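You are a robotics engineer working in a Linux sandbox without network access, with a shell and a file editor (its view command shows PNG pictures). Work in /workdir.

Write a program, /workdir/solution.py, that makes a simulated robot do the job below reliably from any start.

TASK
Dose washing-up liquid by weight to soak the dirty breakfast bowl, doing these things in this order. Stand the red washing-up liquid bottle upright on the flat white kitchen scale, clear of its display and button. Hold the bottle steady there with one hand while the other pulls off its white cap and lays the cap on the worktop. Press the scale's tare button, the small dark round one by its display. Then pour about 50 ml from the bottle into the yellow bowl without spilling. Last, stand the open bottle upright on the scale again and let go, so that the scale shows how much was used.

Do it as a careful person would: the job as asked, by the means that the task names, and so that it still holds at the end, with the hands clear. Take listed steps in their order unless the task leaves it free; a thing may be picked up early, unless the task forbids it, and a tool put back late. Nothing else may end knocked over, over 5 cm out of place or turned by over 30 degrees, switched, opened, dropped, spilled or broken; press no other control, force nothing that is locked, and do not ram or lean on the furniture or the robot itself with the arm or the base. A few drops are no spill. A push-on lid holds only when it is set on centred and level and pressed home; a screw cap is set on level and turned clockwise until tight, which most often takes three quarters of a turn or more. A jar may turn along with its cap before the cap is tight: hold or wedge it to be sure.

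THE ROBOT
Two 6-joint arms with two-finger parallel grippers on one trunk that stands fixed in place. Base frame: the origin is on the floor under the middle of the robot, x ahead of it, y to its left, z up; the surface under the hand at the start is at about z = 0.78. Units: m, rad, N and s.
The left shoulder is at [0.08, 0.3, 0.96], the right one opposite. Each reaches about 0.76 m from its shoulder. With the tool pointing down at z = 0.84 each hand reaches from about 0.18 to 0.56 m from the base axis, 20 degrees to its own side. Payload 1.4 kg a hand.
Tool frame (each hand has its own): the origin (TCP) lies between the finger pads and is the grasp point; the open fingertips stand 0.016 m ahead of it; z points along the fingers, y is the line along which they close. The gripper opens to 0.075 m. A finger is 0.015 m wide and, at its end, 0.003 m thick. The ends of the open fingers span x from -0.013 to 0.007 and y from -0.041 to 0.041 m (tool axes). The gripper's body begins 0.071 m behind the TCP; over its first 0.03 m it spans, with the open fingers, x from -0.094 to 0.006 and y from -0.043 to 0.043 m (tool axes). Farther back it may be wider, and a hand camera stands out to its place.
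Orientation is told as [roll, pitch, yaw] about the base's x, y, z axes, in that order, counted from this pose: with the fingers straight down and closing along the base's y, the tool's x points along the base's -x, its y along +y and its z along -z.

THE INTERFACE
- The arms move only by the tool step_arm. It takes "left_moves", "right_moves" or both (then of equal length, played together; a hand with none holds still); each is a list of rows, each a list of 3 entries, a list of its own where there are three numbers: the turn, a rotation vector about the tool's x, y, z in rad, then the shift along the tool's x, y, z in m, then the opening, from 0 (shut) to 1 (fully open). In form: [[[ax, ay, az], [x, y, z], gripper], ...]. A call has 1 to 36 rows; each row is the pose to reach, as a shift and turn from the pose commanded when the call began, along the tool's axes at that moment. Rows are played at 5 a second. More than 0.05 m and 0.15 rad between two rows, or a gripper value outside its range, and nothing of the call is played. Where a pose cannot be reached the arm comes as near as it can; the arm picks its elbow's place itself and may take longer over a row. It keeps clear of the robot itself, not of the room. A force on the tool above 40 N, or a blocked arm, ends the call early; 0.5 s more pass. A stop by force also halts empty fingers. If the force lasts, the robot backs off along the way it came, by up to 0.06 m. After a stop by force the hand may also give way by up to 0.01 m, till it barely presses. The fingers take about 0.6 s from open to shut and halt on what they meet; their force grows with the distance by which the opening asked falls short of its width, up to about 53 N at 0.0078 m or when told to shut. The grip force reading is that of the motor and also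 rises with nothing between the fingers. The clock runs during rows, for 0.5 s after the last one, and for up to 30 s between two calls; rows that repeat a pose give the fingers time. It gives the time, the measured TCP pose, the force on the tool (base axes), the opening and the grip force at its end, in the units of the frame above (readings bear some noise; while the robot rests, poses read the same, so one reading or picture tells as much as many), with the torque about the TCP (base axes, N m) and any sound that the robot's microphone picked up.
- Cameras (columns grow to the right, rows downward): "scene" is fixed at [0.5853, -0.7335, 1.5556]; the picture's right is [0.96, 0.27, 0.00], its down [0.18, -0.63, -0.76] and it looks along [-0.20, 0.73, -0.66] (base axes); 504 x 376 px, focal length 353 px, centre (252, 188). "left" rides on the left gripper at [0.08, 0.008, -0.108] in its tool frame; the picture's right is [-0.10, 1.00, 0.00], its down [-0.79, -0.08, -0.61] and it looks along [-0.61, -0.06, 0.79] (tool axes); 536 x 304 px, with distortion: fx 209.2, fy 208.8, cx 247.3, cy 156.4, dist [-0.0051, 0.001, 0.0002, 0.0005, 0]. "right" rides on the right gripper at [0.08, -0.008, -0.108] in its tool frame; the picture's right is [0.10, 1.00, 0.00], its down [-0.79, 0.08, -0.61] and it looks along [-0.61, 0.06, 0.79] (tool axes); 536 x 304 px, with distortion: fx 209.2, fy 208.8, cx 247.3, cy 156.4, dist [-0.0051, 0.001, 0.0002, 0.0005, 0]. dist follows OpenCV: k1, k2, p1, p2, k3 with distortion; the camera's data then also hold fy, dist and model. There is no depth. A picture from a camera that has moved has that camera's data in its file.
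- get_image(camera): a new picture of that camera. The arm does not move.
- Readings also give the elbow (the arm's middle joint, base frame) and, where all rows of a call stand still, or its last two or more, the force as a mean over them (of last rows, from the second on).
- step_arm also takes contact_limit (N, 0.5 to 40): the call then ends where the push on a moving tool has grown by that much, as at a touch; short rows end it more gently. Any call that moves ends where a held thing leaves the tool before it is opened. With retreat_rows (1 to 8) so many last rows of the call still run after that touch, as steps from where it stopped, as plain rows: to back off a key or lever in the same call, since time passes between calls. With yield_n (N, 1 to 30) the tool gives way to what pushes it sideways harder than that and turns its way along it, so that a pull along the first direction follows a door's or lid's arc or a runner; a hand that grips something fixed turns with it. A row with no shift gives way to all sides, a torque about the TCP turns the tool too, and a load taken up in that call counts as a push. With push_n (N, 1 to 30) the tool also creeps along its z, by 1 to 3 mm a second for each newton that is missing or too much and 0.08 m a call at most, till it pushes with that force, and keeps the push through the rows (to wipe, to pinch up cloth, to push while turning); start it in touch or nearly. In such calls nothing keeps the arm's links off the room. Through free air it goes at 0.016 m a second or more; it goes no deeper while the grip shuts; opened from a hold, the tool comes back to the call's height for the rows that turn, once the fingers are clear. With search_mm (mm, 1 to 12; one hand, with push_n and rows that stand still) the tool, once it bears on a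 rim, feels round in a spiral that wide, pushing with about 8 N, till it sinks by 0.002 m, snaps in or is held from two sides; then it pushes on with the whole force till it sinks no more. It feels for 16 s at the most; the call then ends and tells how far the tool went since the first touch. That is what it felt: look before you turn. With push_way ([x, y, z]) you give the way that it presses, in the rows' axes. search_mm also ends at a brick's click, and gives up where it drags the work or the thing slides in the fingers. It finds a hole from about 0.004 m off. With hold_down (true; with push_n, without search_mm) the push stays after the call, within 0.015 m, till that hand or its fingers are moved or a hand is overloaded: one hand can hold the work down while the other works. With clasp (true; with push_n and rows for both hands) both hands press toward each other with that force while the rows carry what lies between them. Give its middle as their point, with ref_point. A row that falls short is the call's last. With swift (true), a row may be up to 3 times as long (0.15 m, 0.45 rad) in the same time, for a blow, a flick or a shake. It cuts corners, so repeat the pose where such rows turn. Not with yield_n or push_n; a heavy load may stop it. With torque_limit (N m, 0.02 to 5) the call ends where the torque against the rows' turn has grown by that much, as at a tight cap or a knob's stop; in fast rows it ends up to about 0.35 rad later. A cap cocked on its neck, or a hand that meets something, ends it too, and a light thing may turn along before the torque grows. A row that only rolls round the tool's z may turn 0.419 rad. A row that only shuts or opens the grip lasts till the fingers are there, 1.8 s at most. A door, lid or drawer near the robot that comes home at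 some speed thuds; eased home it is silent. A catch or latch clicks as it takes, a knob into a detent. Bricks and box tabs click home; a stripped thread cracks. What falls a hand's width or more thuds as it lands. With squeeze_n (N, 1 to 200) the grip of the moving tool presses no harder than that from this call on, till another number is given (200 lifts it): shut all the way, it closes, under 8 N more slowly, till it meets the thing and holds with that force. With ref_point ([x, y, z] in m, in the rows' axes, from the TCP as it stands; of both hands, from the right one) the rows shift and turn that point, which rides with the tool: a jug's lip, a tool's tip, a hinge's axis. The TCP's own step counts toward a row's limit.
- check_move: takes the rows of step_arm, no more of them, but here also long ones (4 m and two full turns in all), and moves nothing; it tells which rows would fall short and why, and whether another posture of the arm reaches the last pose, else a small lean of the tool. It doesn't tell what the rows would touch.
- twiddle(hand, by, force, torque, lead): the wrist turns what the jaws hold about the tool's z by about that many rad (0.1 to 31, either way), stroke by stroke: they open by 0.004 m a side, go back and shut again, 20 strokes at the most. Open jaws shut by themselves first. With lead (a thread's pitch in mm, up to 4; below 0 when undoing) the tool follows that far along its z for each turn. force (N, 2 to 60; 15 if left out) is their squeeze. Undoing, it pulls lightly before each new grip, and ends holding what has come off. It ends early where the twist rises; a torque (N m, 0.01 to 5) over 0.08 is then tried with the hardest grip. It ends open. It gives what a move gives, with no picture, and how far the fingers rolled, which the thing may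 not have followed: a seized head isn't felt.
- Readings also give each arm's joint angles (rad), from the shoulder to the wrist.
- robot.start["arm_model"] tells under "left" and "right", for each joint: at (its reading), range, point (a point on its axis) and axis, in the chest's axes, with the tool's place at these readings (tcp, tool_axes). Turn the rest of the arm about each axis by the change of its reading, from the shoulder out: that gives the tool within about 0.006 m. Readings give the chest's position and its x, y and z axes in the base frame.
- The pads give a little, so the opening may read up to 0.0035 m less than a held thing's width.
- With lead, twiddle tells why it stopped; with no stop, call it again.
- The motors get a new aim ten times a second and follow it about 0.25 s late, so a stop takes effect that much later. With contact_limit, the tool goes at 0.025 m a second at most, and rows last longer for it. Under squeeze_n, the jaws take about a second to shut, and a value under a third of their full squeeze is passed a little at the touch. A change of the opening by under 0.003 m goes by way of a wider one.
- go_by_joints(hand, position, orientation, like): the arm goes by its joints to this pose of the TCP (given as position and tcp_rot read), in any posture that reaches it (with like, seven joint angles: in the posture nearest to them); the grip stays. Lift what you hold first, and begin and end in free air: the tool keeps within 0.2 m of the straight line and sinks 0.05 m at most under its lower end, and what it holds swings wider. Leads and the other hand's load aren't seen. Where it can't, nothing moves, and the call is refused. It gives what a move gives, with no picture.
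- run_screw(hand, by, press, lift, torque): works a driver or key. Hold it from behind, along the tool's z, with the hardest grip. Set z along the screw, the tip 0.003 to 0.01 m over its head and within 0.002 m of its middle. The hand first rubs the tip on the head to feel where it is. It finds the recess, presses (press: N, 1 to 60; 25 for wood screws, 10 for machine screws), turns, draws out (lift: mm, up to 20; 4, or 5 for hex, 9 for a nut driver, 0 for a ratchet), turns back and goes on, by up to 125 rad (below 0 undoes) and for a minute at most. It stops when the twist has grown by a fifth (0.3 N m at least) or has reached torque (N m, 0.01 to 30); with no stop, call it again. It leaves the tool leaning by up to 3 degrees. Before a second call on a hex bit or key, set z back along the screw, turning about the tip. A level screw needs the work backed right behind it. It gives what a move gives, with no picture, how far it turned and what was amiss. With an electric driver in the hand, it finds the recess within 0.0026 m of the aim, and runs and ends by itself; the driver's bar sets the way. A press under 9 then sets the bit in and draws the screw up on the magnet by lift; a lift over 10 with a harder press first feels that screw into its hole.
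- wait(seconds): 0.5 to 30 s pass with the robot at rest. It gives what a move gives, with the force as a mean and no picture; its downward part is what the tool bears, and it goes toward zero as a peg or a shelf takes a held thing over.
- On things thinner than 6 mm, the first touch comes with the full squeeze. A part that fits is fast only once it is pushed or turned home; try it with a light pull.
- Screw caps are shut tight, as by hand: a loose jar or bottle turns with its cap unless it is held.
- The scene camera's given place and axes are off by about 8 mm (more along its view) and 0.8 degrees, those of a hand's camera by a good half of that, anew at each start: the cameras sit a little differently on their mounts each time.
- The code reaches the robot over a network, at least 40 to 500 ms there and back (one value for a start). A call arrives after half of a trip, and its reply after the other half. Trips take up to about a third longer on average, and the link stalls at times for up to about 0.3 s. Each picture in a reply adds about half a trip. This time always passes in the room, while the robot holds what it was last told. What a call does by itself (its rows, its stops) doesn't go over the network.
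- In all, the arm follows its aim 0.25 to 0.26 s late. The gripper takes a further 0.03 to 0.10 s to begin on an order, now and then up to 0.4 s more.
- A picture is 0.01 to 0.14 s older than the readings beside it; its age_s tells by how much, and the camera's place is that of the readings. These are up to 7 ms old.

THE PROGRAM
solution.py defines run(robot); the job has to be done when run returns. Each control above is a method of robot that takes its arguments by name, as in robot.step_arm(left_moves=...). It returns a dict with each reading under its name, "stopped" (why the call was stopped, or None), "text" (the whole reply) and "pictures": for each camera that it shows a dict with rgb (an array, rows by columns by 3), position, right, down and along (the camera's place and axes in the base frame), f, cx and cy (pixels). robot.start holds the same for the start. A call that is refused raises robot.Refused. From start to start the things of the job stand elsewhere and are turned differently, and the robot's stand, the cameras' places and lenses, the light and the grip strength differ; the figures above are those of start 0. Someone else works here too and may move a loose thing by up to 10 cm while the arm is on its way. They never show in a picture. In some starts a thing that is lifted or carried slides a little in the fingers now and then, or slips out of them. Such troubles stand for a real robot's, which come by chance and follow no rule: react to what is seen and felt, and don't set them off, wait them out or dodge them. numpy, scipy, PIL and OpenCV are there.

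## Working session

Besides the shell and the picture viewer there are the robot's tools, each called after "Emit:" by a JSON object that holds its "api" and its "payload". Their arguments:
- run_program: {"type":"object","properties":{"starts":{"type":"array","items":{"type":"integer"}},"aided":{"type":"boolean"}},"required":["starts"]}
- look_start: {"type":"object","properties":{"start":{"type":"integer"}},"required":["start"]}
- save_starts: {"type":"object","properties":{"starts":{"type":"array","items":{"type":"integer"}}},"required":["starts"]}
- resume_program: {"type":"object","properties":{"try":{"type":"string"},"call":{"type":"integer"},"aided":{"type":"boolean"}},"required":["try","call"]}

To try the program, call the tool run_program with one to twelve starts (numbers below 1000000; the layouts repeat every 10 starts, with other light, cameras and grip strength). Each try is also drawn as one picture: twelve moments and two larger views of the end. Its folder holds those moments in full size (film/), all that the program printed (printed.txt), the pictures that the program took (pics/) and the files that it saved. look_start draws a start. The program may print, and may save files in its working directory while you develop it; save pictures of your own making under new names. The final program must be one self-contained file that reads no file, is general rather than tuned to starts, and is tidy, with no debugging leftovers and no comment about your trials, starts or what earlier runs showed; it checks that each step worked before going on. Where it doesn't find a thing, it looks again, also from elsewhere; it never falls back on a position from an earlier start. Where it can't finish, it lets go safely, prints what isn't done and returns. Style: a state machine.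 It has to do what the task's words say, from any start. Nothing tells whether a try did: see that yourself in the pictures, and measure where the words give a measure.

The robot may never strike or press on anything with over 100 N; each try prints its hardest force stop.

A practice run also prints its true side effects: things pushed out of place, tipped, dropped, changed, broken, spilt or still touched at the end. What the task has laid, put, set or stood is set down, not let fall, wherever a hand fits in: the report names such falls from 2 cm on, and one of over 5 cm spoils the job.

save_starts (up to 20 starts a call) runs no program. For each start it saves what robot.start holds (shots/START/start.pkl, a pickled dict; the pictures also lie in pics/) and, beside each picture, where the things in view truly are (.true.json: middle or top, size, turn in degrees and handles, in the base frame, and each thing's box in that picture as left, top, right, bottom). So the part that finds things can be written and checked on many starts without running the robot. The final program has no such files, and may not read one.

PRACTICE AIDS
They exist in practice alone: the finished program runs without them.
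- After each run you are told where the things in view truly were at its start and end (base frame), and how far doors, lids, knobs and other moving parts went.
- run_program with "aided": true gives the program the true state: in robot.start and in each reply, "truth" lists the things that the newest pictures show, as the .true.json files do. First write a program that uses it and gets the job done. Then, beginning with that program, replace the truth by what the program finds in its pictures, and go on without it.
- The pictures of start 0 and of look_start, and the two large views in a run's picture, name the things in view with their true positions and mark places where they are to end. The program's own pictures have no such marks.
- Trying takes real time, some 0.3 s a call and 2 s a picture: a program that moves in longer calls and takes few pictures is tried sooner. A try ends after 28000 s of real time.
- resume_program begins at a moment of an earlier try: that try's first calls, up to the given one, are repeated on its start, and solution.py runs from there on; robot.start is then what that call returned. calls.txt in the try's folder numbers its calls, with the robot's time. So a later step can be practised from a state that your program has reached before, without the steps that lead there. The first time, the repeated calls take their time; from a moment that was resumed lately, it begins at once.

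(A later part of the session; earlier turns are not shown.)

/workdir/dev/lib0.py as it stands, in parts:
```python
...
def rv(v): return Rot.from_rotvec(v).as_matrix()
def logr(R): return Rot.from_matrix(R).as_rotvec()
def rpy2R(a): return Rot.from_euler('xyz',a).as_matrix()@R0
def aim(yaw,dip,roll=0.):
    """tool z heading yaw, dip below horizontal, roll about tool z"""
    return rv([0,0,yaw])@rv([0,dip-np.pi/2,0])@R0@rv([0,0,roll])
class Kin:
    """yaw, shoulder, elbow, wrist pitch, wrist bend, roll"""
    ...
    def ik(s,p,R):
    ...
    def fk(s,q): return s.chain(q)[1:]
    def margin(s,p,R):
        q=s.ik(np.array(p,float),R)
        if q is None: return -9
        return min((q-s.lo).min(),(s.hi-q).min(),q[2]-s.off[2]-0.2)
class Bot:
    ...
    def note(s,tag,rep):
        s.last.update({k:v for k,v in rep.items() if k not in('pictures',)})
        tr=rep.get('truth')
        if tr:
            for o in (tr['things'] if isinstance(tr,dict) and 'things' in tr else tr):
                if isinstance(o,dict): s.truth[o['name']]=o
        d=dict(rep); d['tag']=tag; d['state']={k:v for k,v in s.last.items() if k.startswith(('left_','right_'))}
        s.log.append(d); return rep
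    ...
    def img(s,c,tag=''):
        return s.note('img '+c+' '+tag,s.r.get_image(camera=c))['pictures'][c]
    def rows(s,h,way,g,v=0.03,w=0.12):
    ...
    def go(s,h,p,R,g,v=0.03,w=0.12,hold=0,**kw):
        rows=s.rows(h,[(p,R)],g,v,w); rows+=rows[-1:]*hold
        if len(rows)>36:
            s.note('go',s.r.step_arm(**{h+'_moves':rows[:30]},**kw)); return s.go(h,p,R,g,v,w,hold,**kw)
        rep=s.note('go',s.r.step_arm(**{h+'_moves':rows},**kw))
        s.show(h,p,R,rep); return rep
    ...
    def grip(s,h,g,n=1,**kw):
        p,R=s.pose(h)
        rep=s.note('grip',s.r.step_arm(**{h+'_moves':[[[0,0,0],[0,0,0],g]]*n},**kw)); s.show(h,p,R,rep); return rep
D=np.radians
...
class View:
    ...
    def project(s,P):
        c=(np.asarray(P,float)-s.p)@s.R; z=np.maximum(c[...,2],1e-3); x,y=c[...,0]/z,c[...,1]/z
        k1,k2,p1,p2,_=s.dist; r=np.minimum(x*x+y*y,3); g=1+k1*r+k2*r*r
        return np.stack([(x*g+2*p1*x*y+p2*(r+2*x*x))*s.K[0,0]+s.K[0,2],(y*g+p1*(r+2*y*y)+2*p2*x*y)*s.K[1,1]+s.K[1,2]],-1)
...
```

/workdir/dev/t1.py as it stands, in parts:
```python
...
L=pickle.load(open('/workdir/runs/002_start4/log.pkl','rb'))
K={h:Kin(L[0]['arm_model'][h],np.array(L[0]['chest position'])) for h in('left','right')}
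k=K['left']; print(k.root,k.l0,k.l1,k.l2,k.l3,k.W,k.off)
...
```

```bash
cd /workdir && cat > dev/vis.py <<'E'
import copy
from scipy.optimize import least_squares
UP=np.array([0,0,1.])
def unit(v): v=np.asarray(v,float); return v/np.maximum(np.linalg.norm(v,axis=-1,keepdims=True),1e-12)
def sample(img,uv):
    uv=np.asarray(uv,np.float32); f=uv.reshape(-1,2); n=len(f); w=1024
    m=np.zeros((-(-n//w)*w,2),np.float32); m[:n]=np.clip(f,-5,5000)
    o=cv2.remap(img,m.reshape(-1,w,2),None,cv2.INTER_LINEAR,borderMode=cv2.BORDER_REPLICATE)
    return o.reshape((-1,)+img.shape[2:])[:n].reshape(uv.shape[:-1]+img.shape[2:])
def inside(v,uv,m=2):
    H,W=v.rgb.shape[:2]; return (uv[...,0]>m)&(uv[...,0]<W-1-m)&(uv[...,1]>m)&(uv[...,1]<H-1-m)
def find_edges(img,uv,n,reach,sign=0):
    o=np.arange(-reach-1,reach+1.01,0.25); pr=sample(img,uv[:,None]+o[None,:,None]*n[:,None])
    d=pr[:,8:]-pr[:,:-8]; d=sign*d if sign else np.sqrt((d*d).reshape(d.shape[:2]+(-1,)).mean(2)); o=o[4:-4]
    k=(d*(1-0.3*(o/reach)**2)).argmax(1); st=d[np.arange(len(d)),k]*((k>0)&(k<len(o)-1))
    return uv+o[k][:,None]*n,st
FINGER=[((6,41.6,11),(6,45.5,-11.2)),((6,45.5,-11.2),(6,62.3,-51)),((6,62.7,-55),(6,62.5,-63)),((-27,37.5,-15),(-12,37.5,4.5))]
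def moved(v,x):
    w=copy.copy(v); w.p=v.p+x[:3]; w.R=rv(x[3:])@v.R; return w
def fit_mount(v,p,R):
    v=copy.copy(v); v.p=R.T@(v.p-p); v.R=R.T@v.R
    P=[];N=[]
    for s in(1,-1):
        for a,b in np.array(FINGER)*[1e-3,s*1e-3,1e-3]:
            t=unit(v.project(b)-v.project(a))
            for f in (0.15,0.38,0.62,0.85): P.append(a+f*(b-a)); N.append(s*np.array([t[1],-t[0]]))
        for _ in range(3): P.append([0.006,s*0.0393,0.016]); N.append([0,-1.])
    P=np.array(P);N=np.array(N); g=v.rgb.astype(np.float32).mean(2); gl=np.clip(g,30,130)
    G=np.stack(np.meshgrid(np.arange(-12,13,1.5),np.arange(-12,13,1.5),np.arange(-18,19,2)),-1).reshape(-1,3)*1e-3@v.R.T
    U=v.project(P[None]-G[:,None]); sc=(sample(gl,U+3*N)-sample(gl,U-3*N)).mean(1); x=np.r_[G[sc.argmax()],0,0,0]
    for w in(5,3):
        E,st=find_edges(g,moved(v,x).project(P),N,w,1); ok=st>15
        r=least_squares(lambda x: np.r_[((moved(v,x).project(P)-E)*N).sum(1)[ok]/0.5,x[:3]/0.008,x[3:]/0.003],x,loss='soft_l1',x_scale=0.003); x=r.x
    return x,(np.abs(r.fun[:-6])<2).sum()/len(P)
def hand_mask(v,p,R,gap):
    m=np.zeros(v.rgb.shape[:2],np.uint8)
    F=np.array([(6,0,16),(6,3.5,16),(-9,0,12),(6,8,-11),(6,26,-52),(6,26,-65),(-45,0,-40),(-45,26,-65),(6,0,-65),(-45,0,-65)])*1e-3+[0,gap/2,0]
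    body=np.array([(x,y,z) for x in(.006,-.06) for y in(-.043,.043) for z in(-.062,-.085)])
    for Q in(F,F*[1,-1,1],body):
        cv2.fillConvexPoly(m,cv2.convexHull(v.project(p+Q@R.T).round().astype(np.int32)),1)
    return cv2.dilate(m,np.ones((7,7),np.uint8)).astype(np.float32)
PROFILE=np.array([(0.004,0.0325),(0.15,0.0325),(0.175,0.026),(0.193,0.0145)])
def bottle_outline(v,foot,axis,H,side,prof=None):
    prof=PROFILE if prof is None else prof
    r=np.interp(H,*prof.T); s=(np.interp(H+1e-4,*prof.T)-r)/1e-4
    C=foot+H[:,None]*axis; d=v.p-C; da=d@axis; dp=d-da[:,None]*axis; u=unit(dp)
    c=np.clip((r+s*da)/np.linalg.norm(dp,axis=1),-.95,.95)
    e=c[:,None]*u+(side*np.sqrt(1-c*c))[:,None]*np.cross(axis,u)
    return C+r[:,None]*e,e-s[:,None]*axis
def redness(rgb):
    f=rgb.astype(np.float32); return (f[...,0]-np.maximum(f[...,1],2*f[...,1]-f[...,2]))/(f[...,0]+30)
HS=np.r_[np.arange(0.008,0.148,0.005),np.arange(0.153,0.174,0.003),np.arange(0.177,0.19,0.002)]
def fit_bottle(v,foot,axis=UP,tilt_sd=0.06,reaches=(10,5),dbg=None):
    H=np.tile(HS,2); side=np.repeat([1,-1],len(HS)); red=redness(v.rgb); rgb=v.rgb.astype(np.float32)
    e1=unit(np.cross(axis,v.p-foot)); e2=np.cross(axis,e1); mid=foot+0.12*axis
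    def pose(x): a=unit(axis+x[3]*e1+x[4]*e2); return mid+x[:3]-0.12*a,a
    x=np.zeros(5); plain=(H<0.035)|(H>0.138)
    for reach,fine in [(r,False) for r in reaches]+[(3,True),(2,True)]:
        P,N=bottle_outline(v,*pose(x),H,side); uv=v.project(P); n=unit(v.project(P+1e-4*N)-uv)
        seen=inside(v,uv,3)&(sample(v.mask,uv)<0.5)
        if fine: E,st=find_edges(rgb,uv,n,reach); ok=seen&(st>8)&(plain|(st>14))
        else: E,st=find_edges(np.clip(red,0,0.5),uv,n,reach,-1); ok=seen&plain&(st>0.04)
        r=least_squares(lambda x: np.r_[((v.project(bottle_outline(v,*pose(x),H,side)[0])-E)*n).sum(1)[ok]/(0.4 if fine else 1),x[:3]/0.05,x[3:]/tilt_sd],x,loss='cauchy' if fine else 'soft_l1',x_scale=0.003); x=r.x
    good=(np.abs(r.fun[:-5])<2.5).sum()
    if dbg is not None: dbg.update(E=E,n=n,ok=ok,H=H,side=side,uv=uv)
    return *pose(x),good,seen.sum()
E
cat > dev/t5.py <<'E'
exec(open('dev/lib0.py').read()); exec(open('dev/vis.py').read())
np.set_printoptions(precision=4,suppress=True,linewidth=160)
L=pickle.load(open('/workdir/runs/002_start4/log.pkl','rb'))
ims=[];data=[]
for d in [d for d in L if d['tag'].startswith('img left')]:
    v=View(d['pictures']['left']); st=d['state']; p=np.array(st['left_position']); R=rpy2R(st['left_tcp_rot'])
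    x,q=fit_mount(v,p,R); print('mount',x,q); v=moved(v,np.r_[R@x[:3],R@x[3:]]); v.mask=hand_mask(v,p,R,0.075)
    g={}; t=time.time(); r=fit_bottle(v,np.array([0.476,0.284,0.78]),dbg=g); print(r,time.time()-t); data.append((v,r,g))
    im=v.rgb.copy(); im[...,2][v.mask>0]=160; im=cv2.resize(im,None,fx=1,fy=1)
    for e,o in zip(g['E'],g['ok']):
        if o: cv2.circle(im,tuple(np.round(e).astype(int)),0,(0,255,0),-1)
    ims.append(im)
cv2.imwrite('dev/a.png',np.hstack(ims)[...,::-1])
for v,r,g in data:
    res=((g['E']-v.project(bottle_outline(v,r[0],r[1],g['H'],g['side'])[0]))*g['n']).sum(1); res[~g['ok']]=np.nan
    print(res.reshape(2,-1).round(1))
E
python3 dev/t5.py
```

```text
mount [-0.0015  0.0048  0.0018  0.0089  0.0009  0.0037] 0.9736842105263158
(array([0.4808, 0.3058, 0.7808]), array([-0.0305, -0.0885,  0.9956]), np.int64(28), np.int64(28)) 0.03094625473022461
mount [-0.0015  0.0052  0.0016  0.0106  0.0007  0.0046] 0.9473684210526315
(array([0.4802, 0.2924, 0.7723]), array([-0.0684, -0.0611,  0.9958]), np.int64(70), np.int64(84)) 0.041152000427246094
mount [-0.0012  0.0054  0.0019  0.0096  0.0014  0.0047] 0.9210526315789473
(array([0.4779, 0.2918, 0.7728]), array([-0.0369, -0.0679,  0.997 ]), np.int64(69), np.int64(82)) 0.042886972427368164
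[[ nan  nan  nan  nan  nan  nan  nan  nan  nan  nan  nan  nan  nan  nan  nan  nan  nan  nan  nan  nan  nan  nan  nan  nan  nan  nan  nan  nan -0.1 -0.1 -0.3
  -0.3  0.5  0.3  0.3  0.5  0.3  0.  -0.4 -0.2  0.1 -0.4]
 [ nan  nan  nan  nan  nan  nan  nan  nan  nan  nan  nan  nan  nan  nan  nan  nan  nan  nan  nan  nan  nan  nan  nan  nan  nan  nan  nan  nan -0.6  0.1  0.1
  -0.2 -0.2  0.5  0.2  0.3  0.3  0.  -0.2 -0.  -0.3 -0. ]]
[[-1.4 -0.1  0.2  0.2 -0.3 -0.   0.2 -0.5 -0.2  0.  -0.7  0.5  0.6 -1.2 -0.9  0.8  0.6 -0.2  0.1  0.1  0.4 -0.4 -0.1  0.1  0.1 -0.3 -0.3 -0.1  0.2  0.9  1.4
   1.2  0.9  0.9  0.7 -0.3  0.2 -1.  -0.8 -0.3 -0.  -0.3]
 [ 0.3 -0.5 -0.4 -0.2 -0.1 -0.1 -0.1  0.9  0.2  0.2  0.2 -0.  -1.8  nan  0.3  0.3  0.5  0.6 -0.4 -0.2  1.3  0.9 -0.9 -0.1 -0.1 -0.9  0.2 -0.8 -0.1 -0.3  0.4
  -0.1 -0.   0.2 -0.   0.5  1.2  1.5  1.2 -1.8 -1.5 -1.2]]
[[ nan -0.2  0.3  0.6  0.1  0.4 -0.1  0.4 -0.1  0.2 -0.3 -1.1 -0.8 -0.3 -0.3 -0.5 -0.   0.2 -0.3 -0.   0.2 -0.3 -0.   0.2 -0.3  0.   0.3 -0.2  0.2  1.   1.2
   1.   1.   1.  -0.2 -0.  -1.2 -0.7 -0.4  0.1  0.4  0.4]
 [ nan -0.7 -0.4 -0.1 -0.1 -0.  -0.   0.3  0.6  0.6 -0.1 -0.8  0.2  0.2  0.5  0.5  0.6 -0.2 -0.9  nan  nan  nan -0.5 -0.3  nan  nan  nan  nan -0.7  0.   0.8
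   0.8  0.6  0.4  0.4  0.5 -0.4 -0.1 -1.6 -1.3 -0.8 -0.5]]
```

View /workdir/dev/a.png

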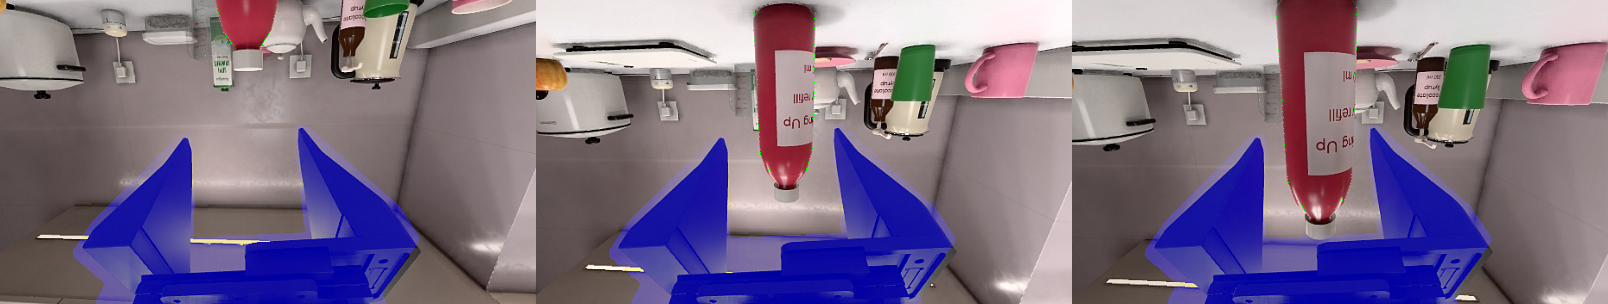

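```bash
cd /workdir && cat >> dev/t5.py <<'E'
def ring(v,foot,axis,h,r,ang):
    C=foot+h*axis; d=v.p-C; u=unit(d-(d@axis)*axis); return C+r*(np.cos(ang)[:,None]*u+np.sin(ang)[:,None]*np.cross(axis,u))
ang=np.linspace(-.5,.5,7); ex=[]
for v,r,g in data:
    red=np.clip(redness(v.rgb),0,0.5); e=[]
    for h,rr,sg in((0.0005,0.031,-1),(0.196,0.017,1)):
        P=ring(v,r[0],r[1],h,rr,ang); uv=v.project(P); n=unit(v.project(P+sg*1e-4*r[1])-uv)
        if sg>0: E,st=find_edges(v.rgb[...,1].astype(np.float32),uv,n,9,1)
        else: E,st=find_edges(red,uv,n,12,-1)
        ok=inside(v,E,1)&(st>0.05); e.append((h,rr,E,n,ok)); print(h,((E-uv)*n).sum(1).round(1),ok)
    ex.append(e)
def res(p):
    prof=np.array([(0.004,0.0325),(p[0],0.0325),(p[1],p[2]),(0.193,p[3])]); out=[]
    for i,(v,r,g) in enumerate(data):
        x=p[4+5*i:9+5*i]; a=unit([x[3],x[4],1])
        out+= [((g['E']-v.project(bottle_outline(v,x[:3],a,g['H'],g['side'],prof)[0]))*g['n']).sum(1)[g['ok']]/0.4,[x[3]/0.01]]
        for h,rr,E,n,ok in ex[i]: out.append(((E-v.project(ring(v,x[:3],a,h,rr,ang)))*n).sum(1)[ok]/0.4)
    return np.concatenate(out)
p=np.r_[0.15,0.172,0.025,0.014,np.concatenate([np.r_[r[0],r[1][:2]] for v,r,g in data])]
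o=least_squares(res,p,loss='soft_l1',x_scale=0.002); print(o.x[:4],o.x[4:].reshape(-1,5),np.median(np.abs(o.fun)))
E
python3 dev/t5.py | tail -11
```

```text
 [ nan -0.7 -0.4 -0.1 -0.1 -0.  -0.   0.3  0.6  0.6 -0.1 -0.8  0.2  0.2  0.5  0.5  0.6 -0.2 -0.9  nan  nan  nan -0.5 -0.3  nan  nan  nan  nan -0.7  0.   0.8
   0.8  0.6  0.4  0.4  0.5 -0.4 -0.1 -1.6 -1.3 -0.8 -0.5]]
0.0005 [-12. -12. -12.   0. -12. -12. -12.] [False False False False False False False]
0.196 [1.5 1.8 2.  2.  2.  1.7 1.8] [ True  True  True  True  True  True  True]
0.0005 [-12. -12. -12. -12. -12. -12. -12.] [False False False False False False False]
0.196 [3.3 3.8 3.5 3.7 4.3 3.7 4. ] [ True  True  True  True  True  True  True]
0.0005 [-12. -12. -12. -12. -12. -12. -12.] [False False False False False False False]
0.196 [3.2 3.5 3.2 3.  3.  3.5 3. ] [ True  True  True  True  True  True  True]
[0.1453 0.1706 0.0272 0.0112] [[ 0.4948  0.3034  0.7836 -0.0889 -0.0784]
 [ 0.4744  0.2927  0.7782 -0.0145 -0.0684]
 [ 0.4739  0.2919  0.7775 -0.0049 -0.0722]] 0.6813499048317369
```

```bash
cd /workdir && python3 - <<'E'
s=open('dev/vis.py').read()
s=s.replace("PROFILE=np.array([(0.004,0.0325),(0.15,0.0325),(0.175,0.026),(0.193,0.0145)])","PROFILE=np.array([(0.004,0.0325),(0.146,0.0325),(0.171,0.027),(0.189,0.014),(0.21,0.014)])")
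s=s.replace("HS=np.r_[np.arange(0.008,0.148,0.005),np.arange(0.153,0.174,0.003),np.arange(0.177,0.19,0.002)]","HS=np.r_[np.arange(0.008,0.145,0.005),np.arange(0.149,0.17,0.003),np.arange(0.173,0.188,0.002)]")
open('dev/vis.py','w').write(s)
E
cat > dev/bot2.py <<'E'
np.set_printoptions(precision=4,suppress=True,linewidth=200)
def hdg(a): return np.array([np.cos(a),np.sin(a),0])
def align(a,b): c=np.cross(a,b); return rv(unit(c)*np.arctan2(np.linalg.norm(c),np.dot(a,b)))
class Bot(Bot):
    def __init__(s,robot):
        super().__init__(robot)
        print('start keys',[k for k in robot.start if 'left' not in k and 'right' not in k])
        am=robot.start.get('arm_model') or ARM_MODEL
        s.K={h:Kin(am[h],np.array([0,0,0.96])) for h in('left','right')}; s.mount={h:np.zeros(6) for h in s.K}
    def T(s,name,key='centre'): return np.array(s.truth[name][key])
    def tb(s):
        o=s.truth['washing-up liquid bottle']; c=s.truth.get('washing-up liquid cap',{}); print('   truth bottle',o['centre'],o['yaw'],o['tilt'],o['foot_top_z'],'cap',c.get('centre'),c.get('tilt'),{k:v for k,v in o.items() if k not in('name','centre','size','yaw','tilt','foot_top_z')})
    def look(s,h,tag='',cal=False):
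        v=View(s.img(h,tag))
        if h=='scene': v.mask=np.zeros(v.rgb.shape[:2],np.float32); return v
        p,R=s.pose(h)
        if cal: s.mount[h],q=fit_mount(v,p,R); print('mount',h,s.mount[h].tolist(),q)
        x=s.mount[h]; v=moved(v,np.r_[R@x[:3],R@x[3:]]); v.mask=hand_mask(v,p,R,s.last[h+'_finger_gap']); return v
    def jgo(s,h,p,R,g,v=0.04,w=0.13,**kw):
        K=s.K[h]; p=np.array(p,float); m=K.margin(p,R)
        if m<0.02: print('LOW MARGIN',h,p,m)
        while True:
            p0,Ra=s.pose(h); q0=K.ik(p0,Ra); q1=K.ik(p,R); n=1
            while True:
                way=[K.fk(q0+(q1-q0)*i/n) for i in range(n+1)]
                if all(np.linalg.norm(b[0]-a[0])<v and np.linalg.norm(logr(a[1].T@b[1]))<w for a,b in zip(way,way[1:])): break
                n+=1
            rep=s.note('jgo',s.r.step_arm(**{h+'_moves':s.rows(h,way[1:37],g,1,1)},**kw))
            if n<=36: break
        s.show(h,p,R,rep); return rep
    def show(s,h,p,R,rep):
        super().show(h,p,R,rep)
        for k,v in rep.items():
            if k in('sound','sounds') or (' ' in k and not any(w in k for w in('joint angles','chest','allow','mean force'))): print('    !!',k,v)
    def settle(s,h,p,R,g,tol=0.002,n=3,**kw):
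        for i in range(n):
            s.go(h,p,R,g,**kw); pm,Rm=s.pose(h)
            if np.linalg.norm(pm-p)<tol: break
    def bearing(s,h,P): d=np.array(P)-s.K[h].root; return np.arctan2(d[1],d[0])
    def servo(s,h,foot,yaw,dip,hh,backs,g=1,rise=0.25):
        axis=UP
        for i,back in enumerate(backs):
            A=align(UP,axis); R=A@aim(yaw,dip); p=foot+hh*axis-back*A@hdg(yaw)+UP*max(0,back-0.04)*rise
            s.settle(h,p,R,g,tol=0.004 if back>0.05 else 0.0015,v=0.02)
            foot,axis,good,seen=fit_bottle(s.look(h,'servo'),foot,axis,reaches=(25,10,5) if i==0 else (8,4))
            pm,Rm=s.pose(h); print('   fit',foot,np.degrees(axis[:2]),good,seen,'in tool',Rm.T@(foot+hh*axis-pm)); s.tb()
        return foot,axis
E
python3 - <<'E'
import pickle
open('/workdir/dev/am.py','w').write('ARM_MODEL='+repr(pickle.load(open('/workdir/shots/4/start.pkl','rb'))['arm_model'])+'\n')
E
cat > dev/e2.py <<'E'
def main(b,robot):
    import os; print(os.getcwd(),os.path.exists('/workdir/dev'))
    for h in ('left','right'):
        p,R=b.pose(h); b.go(h,p+[0,0,0.09],R,1)
    b.jgo('left',[0.33,0.22,1.13],aim(D(-17),D(60)),1); b.look('left','survey',True)
    b.jgo('right',[0.33,-0.20,1.13],aim(D(22),D(60)),1); b.look('right','survey',True); b.look('scene')
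    B=b.T('washing-up liquid bottle'); S=b.T('kitchen scale pan','top'); foot=B-[0,0,0.105]
    yaw=b.bearing('left',B); dip=D(20); hh=0.09
    b.jgo('left',foot+[0,0,0.2]-0.11*hdg(yaw),aim(yaw,dip),1)
    foot,axis=b.servo('left',foot,yaw,dip,hh,[0.10,0.045,0.02,0.0])
    b.grip('left',0); b.look('left','held'); b.tb()
    p,R=b.pose('left')
    for i in range(4): b.go('left',b.pose('left')[0]+[0,0,0.008],b.pose('left')[1],0); b.tb()
    b.settle('left',p+[0,0,0.045],R,0,tol=0.004); b.look('left','lifted'); b.tb()
    R2=rv([0,0,D(-55)-yaw])@R; p2=np.array([S[0],S[1],p[2]+0.018])
    b.settle('left',p2+[0,0,0.027],R2,0,tol=0.003,v=0.025); b.look('left','over'); b.look('right','over'); b.tb()
    print('expect',p2)
    for i in range(11):
        b.go('left',b.pose('left')[0]-[0,0,0.005],b.pose('left')[1],0); b.tb()
    b.look('left','down'); b.look('right','down'); b.look('scene'); b.tb()
    foot=b.T('washing-up liquid bottle')-[0,0,0.105]; yaw=D(55); dip=D(20)
    b.jgo('right',foot+[0,0,0.21]-0.13*hdg(yaw),aim(yaw,dip),0.8)
    foot,axis=b.servo('right',foot,yaw,dip,0.207,[0.12,0.05,0.025,0.0],g=0.8,rise=0)
    b.look('scene'); b.look('left')
    b.grip('right',0); b.look('right','capheld')
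    for i in range(8):
        b.go('right',b.pose('right')[0]+[0,0,0.008],b.pose('right')[1],0); print('    left',b.last['left_position']); b.tb()
    b.look('scene'); b.look('right'); b.look('left'); b.tb()
E
cat > dev/mk.sh <<'E'
cd /workdir; cat dev/lib0.py dev/vis.py dev/am.py dev/bot2.py $1 > solution.py; python3 -m py_compile solution.py; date
E
sh dev/mk.sh dev/e2.py; python3 - <<'E'
exec(open('/workdir/solution.py').read())
K={h:Kin(ARM_MODEL[h],np.array([0,0,.96])) for h in ARM_MODEL}
print(K['left'].margin([0.33,0.22,1.13],aim(D(-17),D(60))),K['right'].margin([0.33,-0.2,1.13],aim(D(22),D(60))))
for y in (35,45,55,65):
  print(y,[round(K['right'].margin([0.64,0.028,z],aim(D(y),D(d))),2) for d in(15,20,25) for z in(1.0,1.06)],K['left'].margin([0.64,-0.022,0.89],aim(D(-y),D(20))))
E
```

```text
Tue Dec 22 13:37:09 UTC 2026
0.1500686727949827 0.1527404980431697
35 [np.float64(0.82), np.float64(0.62), np.float64(0.69), np.float64(0.44), np.float64(0.52), np.float64(0.14)] 0.9231418304122292
45 [np.float64(0.77), np.float64(0.56), np.float64(0.63), np.float64(0.36), np.float64(0.45), np.float64(-0.04)] 0.8750783920771878
55 [np.float64(0.66), np.float64(0.43), np.float64(0.51), np.float64(0.16), np.float64(0.29), -9] 0.7787152751855702
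65 [np.float64(0.48), np.float64(0.15), np.float64(0.28), -9, -9, -9] 0.6201003487423389
```

Emit:
{"api": "run_program", "payload": {"starts": [4], "aided": true}}

```text
start 4: the program ran to its end; ended at 64 s after 78 calls; force stops 0; side effects: washing up liquid is still touched; washing up liquid/cap is still touched; picture: runs/003_start4/film.png
truly, at the start (base frame, m): washing-up liquid bottle middle [0.476, 0.284, 0.885], turned -67.0 degrees; kitchen scale pan top [0.64, 0.028, 0.798], turned 0.0 degrees; kitchen scale tare button middle [0.695, -0.076, 0.799], slid to -0.0 (shut 0.0, open 0.002); breakfast bowl middle [0.436, -0.183, 0.814], turned 100.0 degrees; washing-up liquid cap middle [0.476, 0.284, 0.985], turned -67.0 degrees; apple middle [0.68, -0.27, 0.813], turned -90.0 degrees; lid middle [0.695, -0.51, 0.839], turned -90.0 degrees; food box middle [0.695, -0.51, 0.81], turned -90.0 degrees; top pan unit pan drawer middle [0.679, -0.42, 0.668], slid to 0.0 (shut 0.0, open 0.595); kitchen scale middle [0.64, 0.01, 0.789], turned 0.0 degrees; rice cooker heat dial middle [0.783, -0.45, 0.832], turned to 210.0 degrees (shut 210.0, open 0.0); tea bag middle [0.72, 0.345, 0.791]; saucer middle [0.72, 0.345, 0.79], turned -90.0 degrees
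truly, at the end (base frame, m): washing-up liquid bottle middle [0.642, 0.021, 0.906], turned -122.0 degrees; kitchen scale pan top [0.64, 0.028, 0.798], turned 0.0 degrees; breakfast bowl middle [0.436, -0.183, 0.814], turned 100.0 degrees; washing-up liquid cap middle [0.637, 0.028, 1.005], turned -118.0 degrees; kitchen scale middle [0.64, 0.01, 0.789], turned 0.0 degrees; measuring jug middle [0.88, 0.15, 0.852], turned -60.0 degrees; apple middle [0.68, -0.27, 0.813], turned -90.0 degrees; dial middle [0.92, -0.15, 0.828], turned to 0.0 degrees (shut 0.0, open 355.0); kitchen timer middle [0.92, -0.15, 0.797], turned -90.0 degrees; saucer middle [0.72, 0.345, 0.79], turned -90.0 degrees; lid middle [1.0, -0.01, 0.839], turned -90.0 degrees; rice tub middle [1.0, -0.01, 0.81], turned -90.0 degrees; lid middle [1.04, 0.16, 1.011], turned -90.0 degrees; milk carton middle [1.04, 0.16, 0.896], turned -90.0 degrees; teapot middle [0.905, 0.36, 0.839], turned -65.0 degrees
truly, parts that move: kitchen scale tare button slides from 0 (shut) to 2 (open) mm: -0 at the start, -0 to -0 on the way, -0 at the end; top pan unit pan drawer slides from 0 (shut) to 595 (open) mm: 0 at the start, 0 to 0 on the way, 0 at the end; rice cooker heat dial turns from 210 (shut) to 0 (open) degrees: 210 at the start, 210 to 210 on the way, 210 at the end; syrup pump slides from 0 (shut) to 14 (open) mm: -0 at the start, -0 to -0 on the way, -0 at the end; dial turns from 0 (shut) to 355 (open) degrees: 0 at the start, 0 to 0 on the way, 0 at the end
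0.5, -7.6, -2.8] gap 0.0328 56.9 
    left [0.6533, 0.0261, 0.8937]
   truth bottle [0.649, 0.03, 0.905] -119.0 5 [0.797, 1.013] cap [0.643, 0.036, 1.005] 5 {}
t=58.1 right p [0.6462 0.0467 1.0099] err mm [ 0.2 -0.1 -7.7] deg [-0.6  0.7  0.2] F [-7.2, -5.2, -2.8] gap 0.0328 56.9 
    left [0.6532, 0.026, 0.8937]
   truth bottle [0.649, 0.03, 0.905] -119.0 5 [0.797, 1.013] cap [0.643, 0.036, 1.005] 4 {}
t=59.0 right p [0.6457 0.046  1.0101] err mm [-0.5 -0.7 -7.8] deg [-0.7  0.7  0.2] F [-2.7, -4.0, -2.3] gap 0.0328 57.3 
    left [0.6525, 0.0252, 0.8936]
   truth bottle [0.648, 0.029, 0.905] -120.0 5 [0.797, 1.013] cap [0.643, 0.035, 1.005] 4 {}
t=59.8 right p [0.6426 0.0426 1.01  ] err mm [-3.1 -3.4 -8.1] deg [-1.1  1.  -0. ] F [-4.8, -5.0, -2.9] gap 0.0328 56.9 
    left [0.6497, 0.0216, 0.8935]
   truth bottle [0.645, 0.026, 0.905] -121.0 5 [0.797, 1.013] cap [0.64, 0.032, 1.005] 4 {}
t=60.6 right p [0.6427 0.0427 1.0102] err mm [ 0.1  0.1 -7.8] deg [-0.   0.   0.1] F [3.4, -1.4, -0.6] gap 0.0328 56.8 
    !! right hand out of reach, approached as far as the arm can row 1 (row 1: the arm is stretched; short by 0.008 m and 0.0 rad)
    left [0.6495, 0.0215, 0.8934]
   truth bottle [0.645, 0.026, 0.905] -121.0 5 [0.797, 1.013] cap [0.64, 0.032, 1.005] 4 {}
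t=61.5 right p [0.6427 0.0426 1.01  ] err mm [ 0.  -0.1 -8.2] deg [0. 0. 0.] F [-0.6, -3.6, -1.9] gap 0.0328 57.2 
    !! right hand out of reach, approached as far as the arm can row 1 (row 1: the arm is stretched; short by 0.005 m and 0.0 rad)
    left [0.6496, 0.0215, 0.8933]
   truth bottle [0.645, 0.026, 0.905] -121.0 5 [0.797, 1.013] cap [0.64, 0.032, 1.005] 4 {}
t=62.3 right p [0.6411 0.0414 1.0099] err mm [-1.6 -1.2 -8.1] deg [-0.3  0.3 -0.1] F [-1.4, -3.3, -4.8] gap 0.0328 56.7 
    !! right hand out of reach, approached as far as the arm can row 1 (row 1: the arm is stretched; short by 0.004 m and 0.0 rad)
    left [0.649, 0.0209, 0.8935]
   truth bottle [0.644, 0.025, 0.905] -121.0 5 [0.797, 1.013] cap [0.639, 0.031, 1.005] 4 {}
t=63.2 right p [0.6389 0.038  1.0105] err mm [-2.2 -3.4 -7.4] deg [-0.8  0.5 -0.2] F [-2.2, -3.0, -2.9] gap 0.0328 56.9 
    !! right hand out of reach, approached as far as the arm can row 1 (row 1: the arm is stretched; short by 0.006 m and 0.0 rad)
    left [0.6468, 0.0174, 0.8941]
   truth bottle [0.642, 0.021, 0.906] -122.0 5 [0.797, 1.014] cap [0.637, 0.028, 1.005] 5 {}
   truth bottle [0.642, 0.021, 0.906] -122.0 5 [0.797, 1.014] cap [0.637, 0.028, 1.005] 5 {}
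```

```bash
cd /workdir; sed 's/ cap \[.*//; s/  */ /g' runs/003_start4/printed.txt | head -104 | cut -c1-170; ls runs/003_start4/pics/*.png | xargs -n1 basename | tr '\n' ' '
```

```text
start keys ['stopped', 'text', 'time_s', 'chest position', 'chest axes', 'truth', 'pictures', 'arm_model']
/workdir/runs/003_start4 True
t=1.2 left p [0.304 0.3022 0.9686] err mm [-2.2 0. -6.1] deg [-0. 0.8 0. ] F [-1.4, 0.6, -4.1] gap 0.075 0.0 
t=2.5 right p [ 0.3966 -0.3031 0.9681] err mm [ 0. 0. -6.3] deg [0. 1. 0.1] F [-1.6, -0.5, -3.9] gap 0.0753 0.0 
t=4.1 left p [0.3321 0.2202 1.1322] err mm [2.1 0.2 2.2] deg [ 0.1 -0.4 0.2] F [-0.2, 1.2, -3.4] gap 0.075 0.1 
mount left [-0.0012137275364629703, 0.005036464370478648, 0.001608792278644868, 0.01010811576590873, 0.0014422832032394827, 0.0019072861794374053] 0.9736842105263158
t=6.2 right p [ 0.3297 -0.1988 1.1343] err mm [-0.3 1.2 4.3] deg [ 0.1 -0.5 -0.1] F [0.5, -2.6, 0.1] gap 0.0753 0.0 
mount right [-0.0026784627807568554, -0.007260701163725061, 0.0010560125182545689, -0.006564496672745099, 0.004054752324628482, -0.005221432801503758] 0.9473684210526315
t=8.5 left p [0.3655 0.2865 0.984 ] err mm [-0.6 -1.7 4. ] deg [ 0. -0.4 -0.3] F [3.2, -2.5, 2.5] gap 0.075 0.2 
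t=10.3 left p [0.379 0.2885 0.8856] err mm [2.9 0.7 0.6] deg [-0. -0.2 0.1] F [-0.1, -1.7, 4.8] gap 0.075 0.2 
 fit [0.478 0.292 0.7744] [-3.2637 -3.7159] 78 88 in tool [-0.0116 0.001 0.0957]
 truth bottle [0.476, 0.284, 0.885] -67.0 0 [0.78, 0.99]
t=11.8 left p [0.4233 0.2884 0.8598] err mm [-4.7 0.5 -3.1] deg [-0.7 0.4 0.1] F [-3.7, -0.7, 3.3] gap 0.075 0.1 
t=12.7 left p [0.4284 0.2873 0.8626] err mm [ 0.4 -0.6 -0.3] deg [ 0.2 0.1 -0.1] F [-1.2, 0.7, -1.8] gap 0.075 0.0 
 fit [0.4739 0.2903 0.776 ] [-0.06 -4.015] 55 79 in tool [-0.0164 -0.0014 0.0425]
 truth bottle [0.476, 0.284, 0.885] -67.0 0 [0.78, 0.99]
t=14.1 left p [0.4538 0.2855 0.8645] err mm [-0. 0.8 -1.3] deg [ 0. -0.1 -0.1] F [-2.7, -0.2, -1.6] gap 0.075 0.1 
t=14.9 left p [0.4535 0.2846 0.8653] err mm [-0.3 -0.1 -0.5] deg [ 0.1 0. -0.2] F [0.3, 1.1, -4.1] gap 0.075 0.1 
 fit [0.4716 0.2904 0.7817] [ 1.5996 -4.2026] 48 62 in tool [-0.0128 0.0005 0.0173]
 truth bottle [0.476, 0.284, 0.885] -67.0 0 [0.78, 0.99]
t=16.2 left p [0.4746 0.2838 0.8742] err mm [0.5 0. 2.8] deg [ 0. -0.2 0.1] F [-3.6, 1.8, -0.2] gap 0.075 0.1 
t=17.1 left p [0.4743 0.2839 0.8735] err mm [0.2 0.1 2.1] deg [-0. 0.1 0.2] F [-1.8, -0.3, -2.8] gap 0.075 0.1 
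t=17.9 left p [0.4745 0.2838 0.8721] err mm [0.4 0. 0.7] deg [0. 0.1 0.1] F [-0.9, 1.0, 4.3] gap 0.075 0.1 
 fit [0.4718 0.289 0.8087] [ 2.1011 -4.3362] 23 35 in tool [-0.0247 0.0004 -0.0092]
 truth bottle [0.476, 0.284, 0.885] -67.0 0 [0.78, 0.99]
t=19.8 left p [0.4747 0.2837 0.8718] err mm [ 0.2 -0.1 -0.3] deg [-0. -0.1 0.1] F [-1.6, 1.8, 1.0] gap 0.0646 56.9 
 truth bottle [0.476, 0.284, 0.885] -67.0 0 [0.78, 0.99]
t=20.8 left p [0.473 0.2836 0.8726] err mm [-1.7 -0.1 -7.2] deg [0.1 0.8 0. ] F [0.2, 1.0, -3.8] gap 0.0646 56.9 
 truth bottle [0.474, 0.284, 0.885] -67.0 1 [0.78, 0.991]
t=21.7 left p [0.4678 0.2843 0.8738] err mm [-5.2 0.7 -6.8] deg [ 0.1 1.7 -0.1] F [0.6, 0.6, -5.9] gap 0.0646 56.9 
 truth bottle [0.469, 0.284, 0.886] -67.0 3 [0.779, 0.993]
t=22.5 left p [0.463 0.2844 0.8745] err mm [-4.8 0.1 -7.3] deg [ 0.1 1.4 -0.1] F [-0.1, 1.4, -5.3] gap 0.0646 56.9 
 truth bottle [0.465, 0.284, 0.887] -67.0 4 [0.779, 0.995]
t=23.4 left p [0.461 0.2843 0.8793] err mm [-2. -0.1 -3.2] deg [0.1 0.7 0. ] F [-0.7, 1.1, -5.4] gap 0.0646 57.4 
 truth bottle [0.463, 0.284, 0.892] -67.0 5 [0.783, 1.0]
t=24.4 left p [0.4727 0.284 0.9169] err mm [-2. 0.3 0.1] deg [0.2 0.2 0. ] F [-1.9, 1.0, -6.7] gap 0.0646 56.8 
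 truth bottle [0.473, 0.284, 0.929] -67.0 0 [0.824, 1.034]
t=27.9 left p [0.6453 0.0341 0.9366] err mm [ 5.3 6.1 19.8] deg [ 1. -1.2 0.9] F [-12.6, 4.4, -3.6] gap 0.0646 56.7 
t=28.7 left p [0.6422 0.0281 0.9218] err mm [2.2 0.1 5. ] deg [ 0.4 -0.4 -0. ] F [-2.6, 1.6, 0.1] gap 0.0646 56.9 
t=29.6 left p [0.6403 0.0274 0.916 ] err mm [ 0.3 -0.6 -0.8] deg [-0. 0.1 0. ] F [-2.3, 1.4, -0.3] gap 0.0646 56.8 
 truth bottle [0.637, 0.03, 0.926] -120.0 0 [0.821, 1.032]
expect [0.64 0.028 0.8898]
t=30.8 left p [0.6403 0.0272 0.913 ] err mm [ 0. -0.2 2. ] deg [-0.1 -0.1 0. ] F [-0.4, 0.6, -0.3] gap 0.0646 57.1 
 truth bottle [0.637, 0.03, 0.923] -120.0 0 [0.818, 1.029]
t=31.7 left p [0.6403 0.0271 0.9068] err mm [ 0. -0.1 -1.2] deg [0.1 0.1 0. ] F [0.3, 0.1, 0.2] gap 0.0646 56.9 
 truth bottle [0.637, 0.03, 0.917] -120.0 0 [0.812, 1.023]
t=32.5 left p [0.6403 0.027 0.9019] err mm [ 0. -0.1 0.1] deg [-0. 0. -0.1] F [-2.2, 1.9, -0.5] gap 0.0646 56.8 
 truth bottle [0.636, 0.03, 0.913] -120.0 1 [0.807, 1.018]
t=33.4 left p [0.6406 0.027 0.8973] err mm [0.3 0. 0.4] deg [0. 0. 0.] F [-4.2, 0.4, -0.3] gap 0.0646 56.8 
 truth bottle [0.637, 0.03, 0.908] -120.0 0 [0.803, 1.013]
t=34.2 left p [0.6417 0.0264 0.893 ] err mm [ 1.1 -0.6 0.7] deg [-0. -0.2 -0. ] F [0.1, -0.2, -0.7] gap 0.0646 57.0 
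 truth bottle [0.638, 0.029, 0.903] -120.0 0 [0.798, 1.009]
t=35.2 left p [0.6429 0.0258 0.8926] err mm [ 1.2 -0.6 4.6] deg [-0.2 -0.6 -0. ] F [-1.9, 1.6, 1.6] gap 0.0646 56.9 
 truth bottle [0.639, 0.029, 0.903] -120.0 1 [0.798, 1.009]
t=36.0 left p [0.6448 0.0246 0.8931] err mm [ 1.9 -1.2 5.5] deg [-0.3 -0.8 -0.1] F [-1.0, 0.6, 1.3] gap 0.0646 56.9 
 truth bottle [0.641, 0.028, 0.904] -120.0 1 [0.798, 1.009]
t=36.9 left p [0.6463 0.0234 0.8931] err mm [ 1.5 -1.2 5. ] deg [-0.5 -0.8 -0.1] F [0.8, -0.2, 1.4] gap 0.0646 56.3 
 truth bottle [0.642, 0.027, 0.904] -120.0 2 [0.798, 1.01]
t=37.7 left p [0.6481 0.0232 0.8931] err mm [ 1.8 -0.2 5. ] deg [-0.3 -0.5 -0.1] F [-4.2, 0.7, 3.2] gap 0.0646 56.8 
 truth bottle [0.644, 0.026, 0.904] -120.0 3 [0.798, 1.011]
t=38.7 left p [0.6494 0.0218 0.8935] err mm [ 1.3 -1.4 5.4] deg [-0.3 -0.7 -0.1] F [-0.2, 1.0, 2.6] gap 0.0646 57.3 
 truth bottle [0.645, 0.025, 0.905] -120.0 4 [0.798, 1.011]
t=39.5 left p [0.6504 0.0207 0.8935] err mm [ 1. -1.1 5. ] deg [-0.3 -0.7 -0.1] F [-0.6, 1.2, 3.4] gap 0.0646 56.7 
 truth bottle [0.646, 0.024, 0.905] -120.0 4 [0.798, 1.012]
 truth bottle [0.646, 0.024, 0.905] -120.0 4 [0.798, 1.012]
t=43.1 right p [ 0.5683 -0.0834 1.017 ] err mm [-3.1 -0.9 7. ] deg [-0.1 -0.4 -0.2] F [-3.3, -0.5, 2.3] gap 0.0599 0.0 
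t=43.9 right p [ 0.5742 -0.0787 0.9976] err mm [-3. -4.4 -9.4] deg [-0.3 0.7 -0. ] F [-4.9, -1.3, 0.0] gap 0.0599 0.0 
t=44.8 right p [ 0.5788 -0.0731 1.0117] err mm [1.6 1.2 4.7] deg [ 0.3 -0.8 0.4] F [-5.9, -1.3, -0.9] gap 0.0599 0.0 
t=45.6 right p [ 0.5786 -0.0742 1.0092] err mm [1.4 0.1 2.2] deg [-0. -0.3 -0.1] F [-4.0, -1.9, 0.2] gap 0.0599 0.1 
 fit [0.6548 0.0241 0.8013] [-3.5896 2.6948] 42 56 in tool [-0.0409 0.0105 0.1179]
 truth bottle [0.646, 0.024, 0.905] -120.0 4 [0.798, 1.012]
t=47.4 right p [ 0.6149 -0.009 1.0083] err mm [ 1.8 -1.9 0.5] deg [ 0.2 0.2 -0.2] F [-7.3, -3.0, -2.0] gap 0.0599 0.0 
t=48.2 right p [ 0.6149 -0.0086 1.0086] err mm [ 1.8 -1.5 0.8] deg [ 0.2 0.1 -0.3] F [2.2, -1.5, 1.3] gap 0.0599 0.0 
t=49.1 right p [ 0.615 -0.008 1.0085] err mm [ 1.9 -0.9 0.7] deg [-0.1 -0.4 -0.2] F [1.5, -0.8, 1.1] gap 0.06 0.0 
 fit [0.6471 0.016 0.8041] [-1.0236 6.2022] 40 47 in tool [-0.0201 0.0034 0.0504]
 truth bottle [0.646, 0.024, 0.905] -120.0 4 [0.798, 1.012]
t=50.3 right p [0.628 0.0163 1.0126] err mm [-1.1 -1.7 0.8] deg [-0.3 0.1 -0.2] F [-11.7, -7.7, -2.7] gap 0.06 0.1 
t=51.4 right p [0.6286 0.0168 1.0124] err mm [-0.5 -1.2 0.6] deg [-0.2 0. -0.1] F [-7.8, -4.8, -1.7] gap 0.06 0.0 
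 fit [0.6503 0.0203 0.8041] [-1.5766 5.9793] 34 43 in tool [-0.0103 0.0014 0.028 ]
 truth bottle [0.648, 0.028, 0.905] -120.0 4 [0.798, 1.012]
t=52.7 right p [0.6489 0.0356 1.0149] err mm [ 4.3 -6.3 5. ] deg [ 0. -0.8 -0.7] F [-7.2, -6.8, 0.8] gap 0.06 0.0 
t=53.6 right p [0.6503 0.0379 1.0144] err mm [ 5.7 -4. 4.5] deg [-0. -1.2 -1. ] F [-3.4, -5.5, 1.3] gap 0.0597 0.1 
t=54.4 right p [0.6514 0.0398 1.0132] err mm [ 6.8 -2.1 3.3] deg [ 0.2 -1.4 -1. ] F [8.9, -0.1, 5.1] gap 0.0596 0.0 
 fit [0.6472 0.0222 0.8053] [-0.345 6.9482] 31 39 in tool [0.0003 0.009 0.0033]
 truth bottle [0.649, 0.031, 0.905] -119.0 4 [0.797, 1.012]
t=56.2 right p [0.6459 0.0468 1.0096] err mm [-5.5 7. -3.6] deg [-0.2 0.6 0.8] F [-4.8, -4.9, -0.2] gap 0.0328 56.8 
t=57.2 right p [0.646 0.0468 1.0096] err mm [ 0.1 0. -8. ] deg [-0.4 0.5 0.2] F [-10.5, -7.6, -2.8] gap 0.0328 56.9 
 left [0.6533, 0.0261, 0.8937]
 truth bottle [0.649, 0.03, 0.905] -119.0 5 [0.797, 1.013]
t=58.1 right p [0.6462 0.0467 1.0099] err mm [ 0.2 -0.1 -7.7] deg [-0.6 0.7 0.2] F [-7.2, -5.2, -2.8] gap 0.0328 56.9 
 left [0.6532, 0.026, 0.8937]
 truth bottle [0.649, 0.03, 0.905] -119.0 5 [0.797, 1.013]
t=59.0 right p [0.6457 0.046 1.0101] err mm [-0.5 -0.7 -7.8] deg [-0.7 0.7 0.2] F [-2.7, -4.0, -2.3] gap 0.0328 57.3 
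 left [0.6525, 0.0252, 0.8936]
 truth bottle [0.648, 0.029, 0.905] -120.0 5 [0.797, 1.013]
t=59.8 right p [0.6426 0.0426 1.01 ] err mm [-3.1 -3.4 -8.1] deg [-1.1 1. -0. ] F [-4.8, -5.0, -2.9] gap 0.0328 56.9 
 left [0.6497, 0.0216, 0.8935]
 truth bottle [0.645, 0.026, 0.905] -121.0 5 [0.797, 1.013]
t=60.6 right p [0.6427 0.0427 1.0102] err mm [ 0.1 0.1 -7.8] deg [-0. 0. 0.1] F [3.4, -1.4, -0.6] gap 0.0328 56.8 
 !! right hand out of reach, approached as far as the arm can row 1 (row 1: the arm is stretched; short by 0.008 m and 0.0 rad)
 left [0.6495, 0.0215, 0.8934]
 truth bottle [0.645, 0.026, 0.905] -121.0 5 [0.797, 1.013]
t=61.5 right p [0.6427 0.0426 1.01 ] err mm [ 0. -0.1 -8.2] deg [0. 0. 0.] F [-0.6, -3.6, -1.9] gap 0.0328 57.2 
 !! right hand out of reach, approached as far as the arm can row 1 (row 1: the arm is stretched; short by 0.005 m and 0.0 rad)
000_left.png 000_right.png 000_scene.png 004_left.png 007_right.png 008_scene.png 011_left.png 015_left.png 018_left.png 023_left.png 025_left.png 032_left.png 037_left.png 038_right.png 052_left.png 053_right.png 054_scene.png 060_right.png 064_right.png 068_right.png 072_right.png 073_scene.png 074_left.png 076_right.png 086_scene.png 087_right.png 088_left.png 
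```

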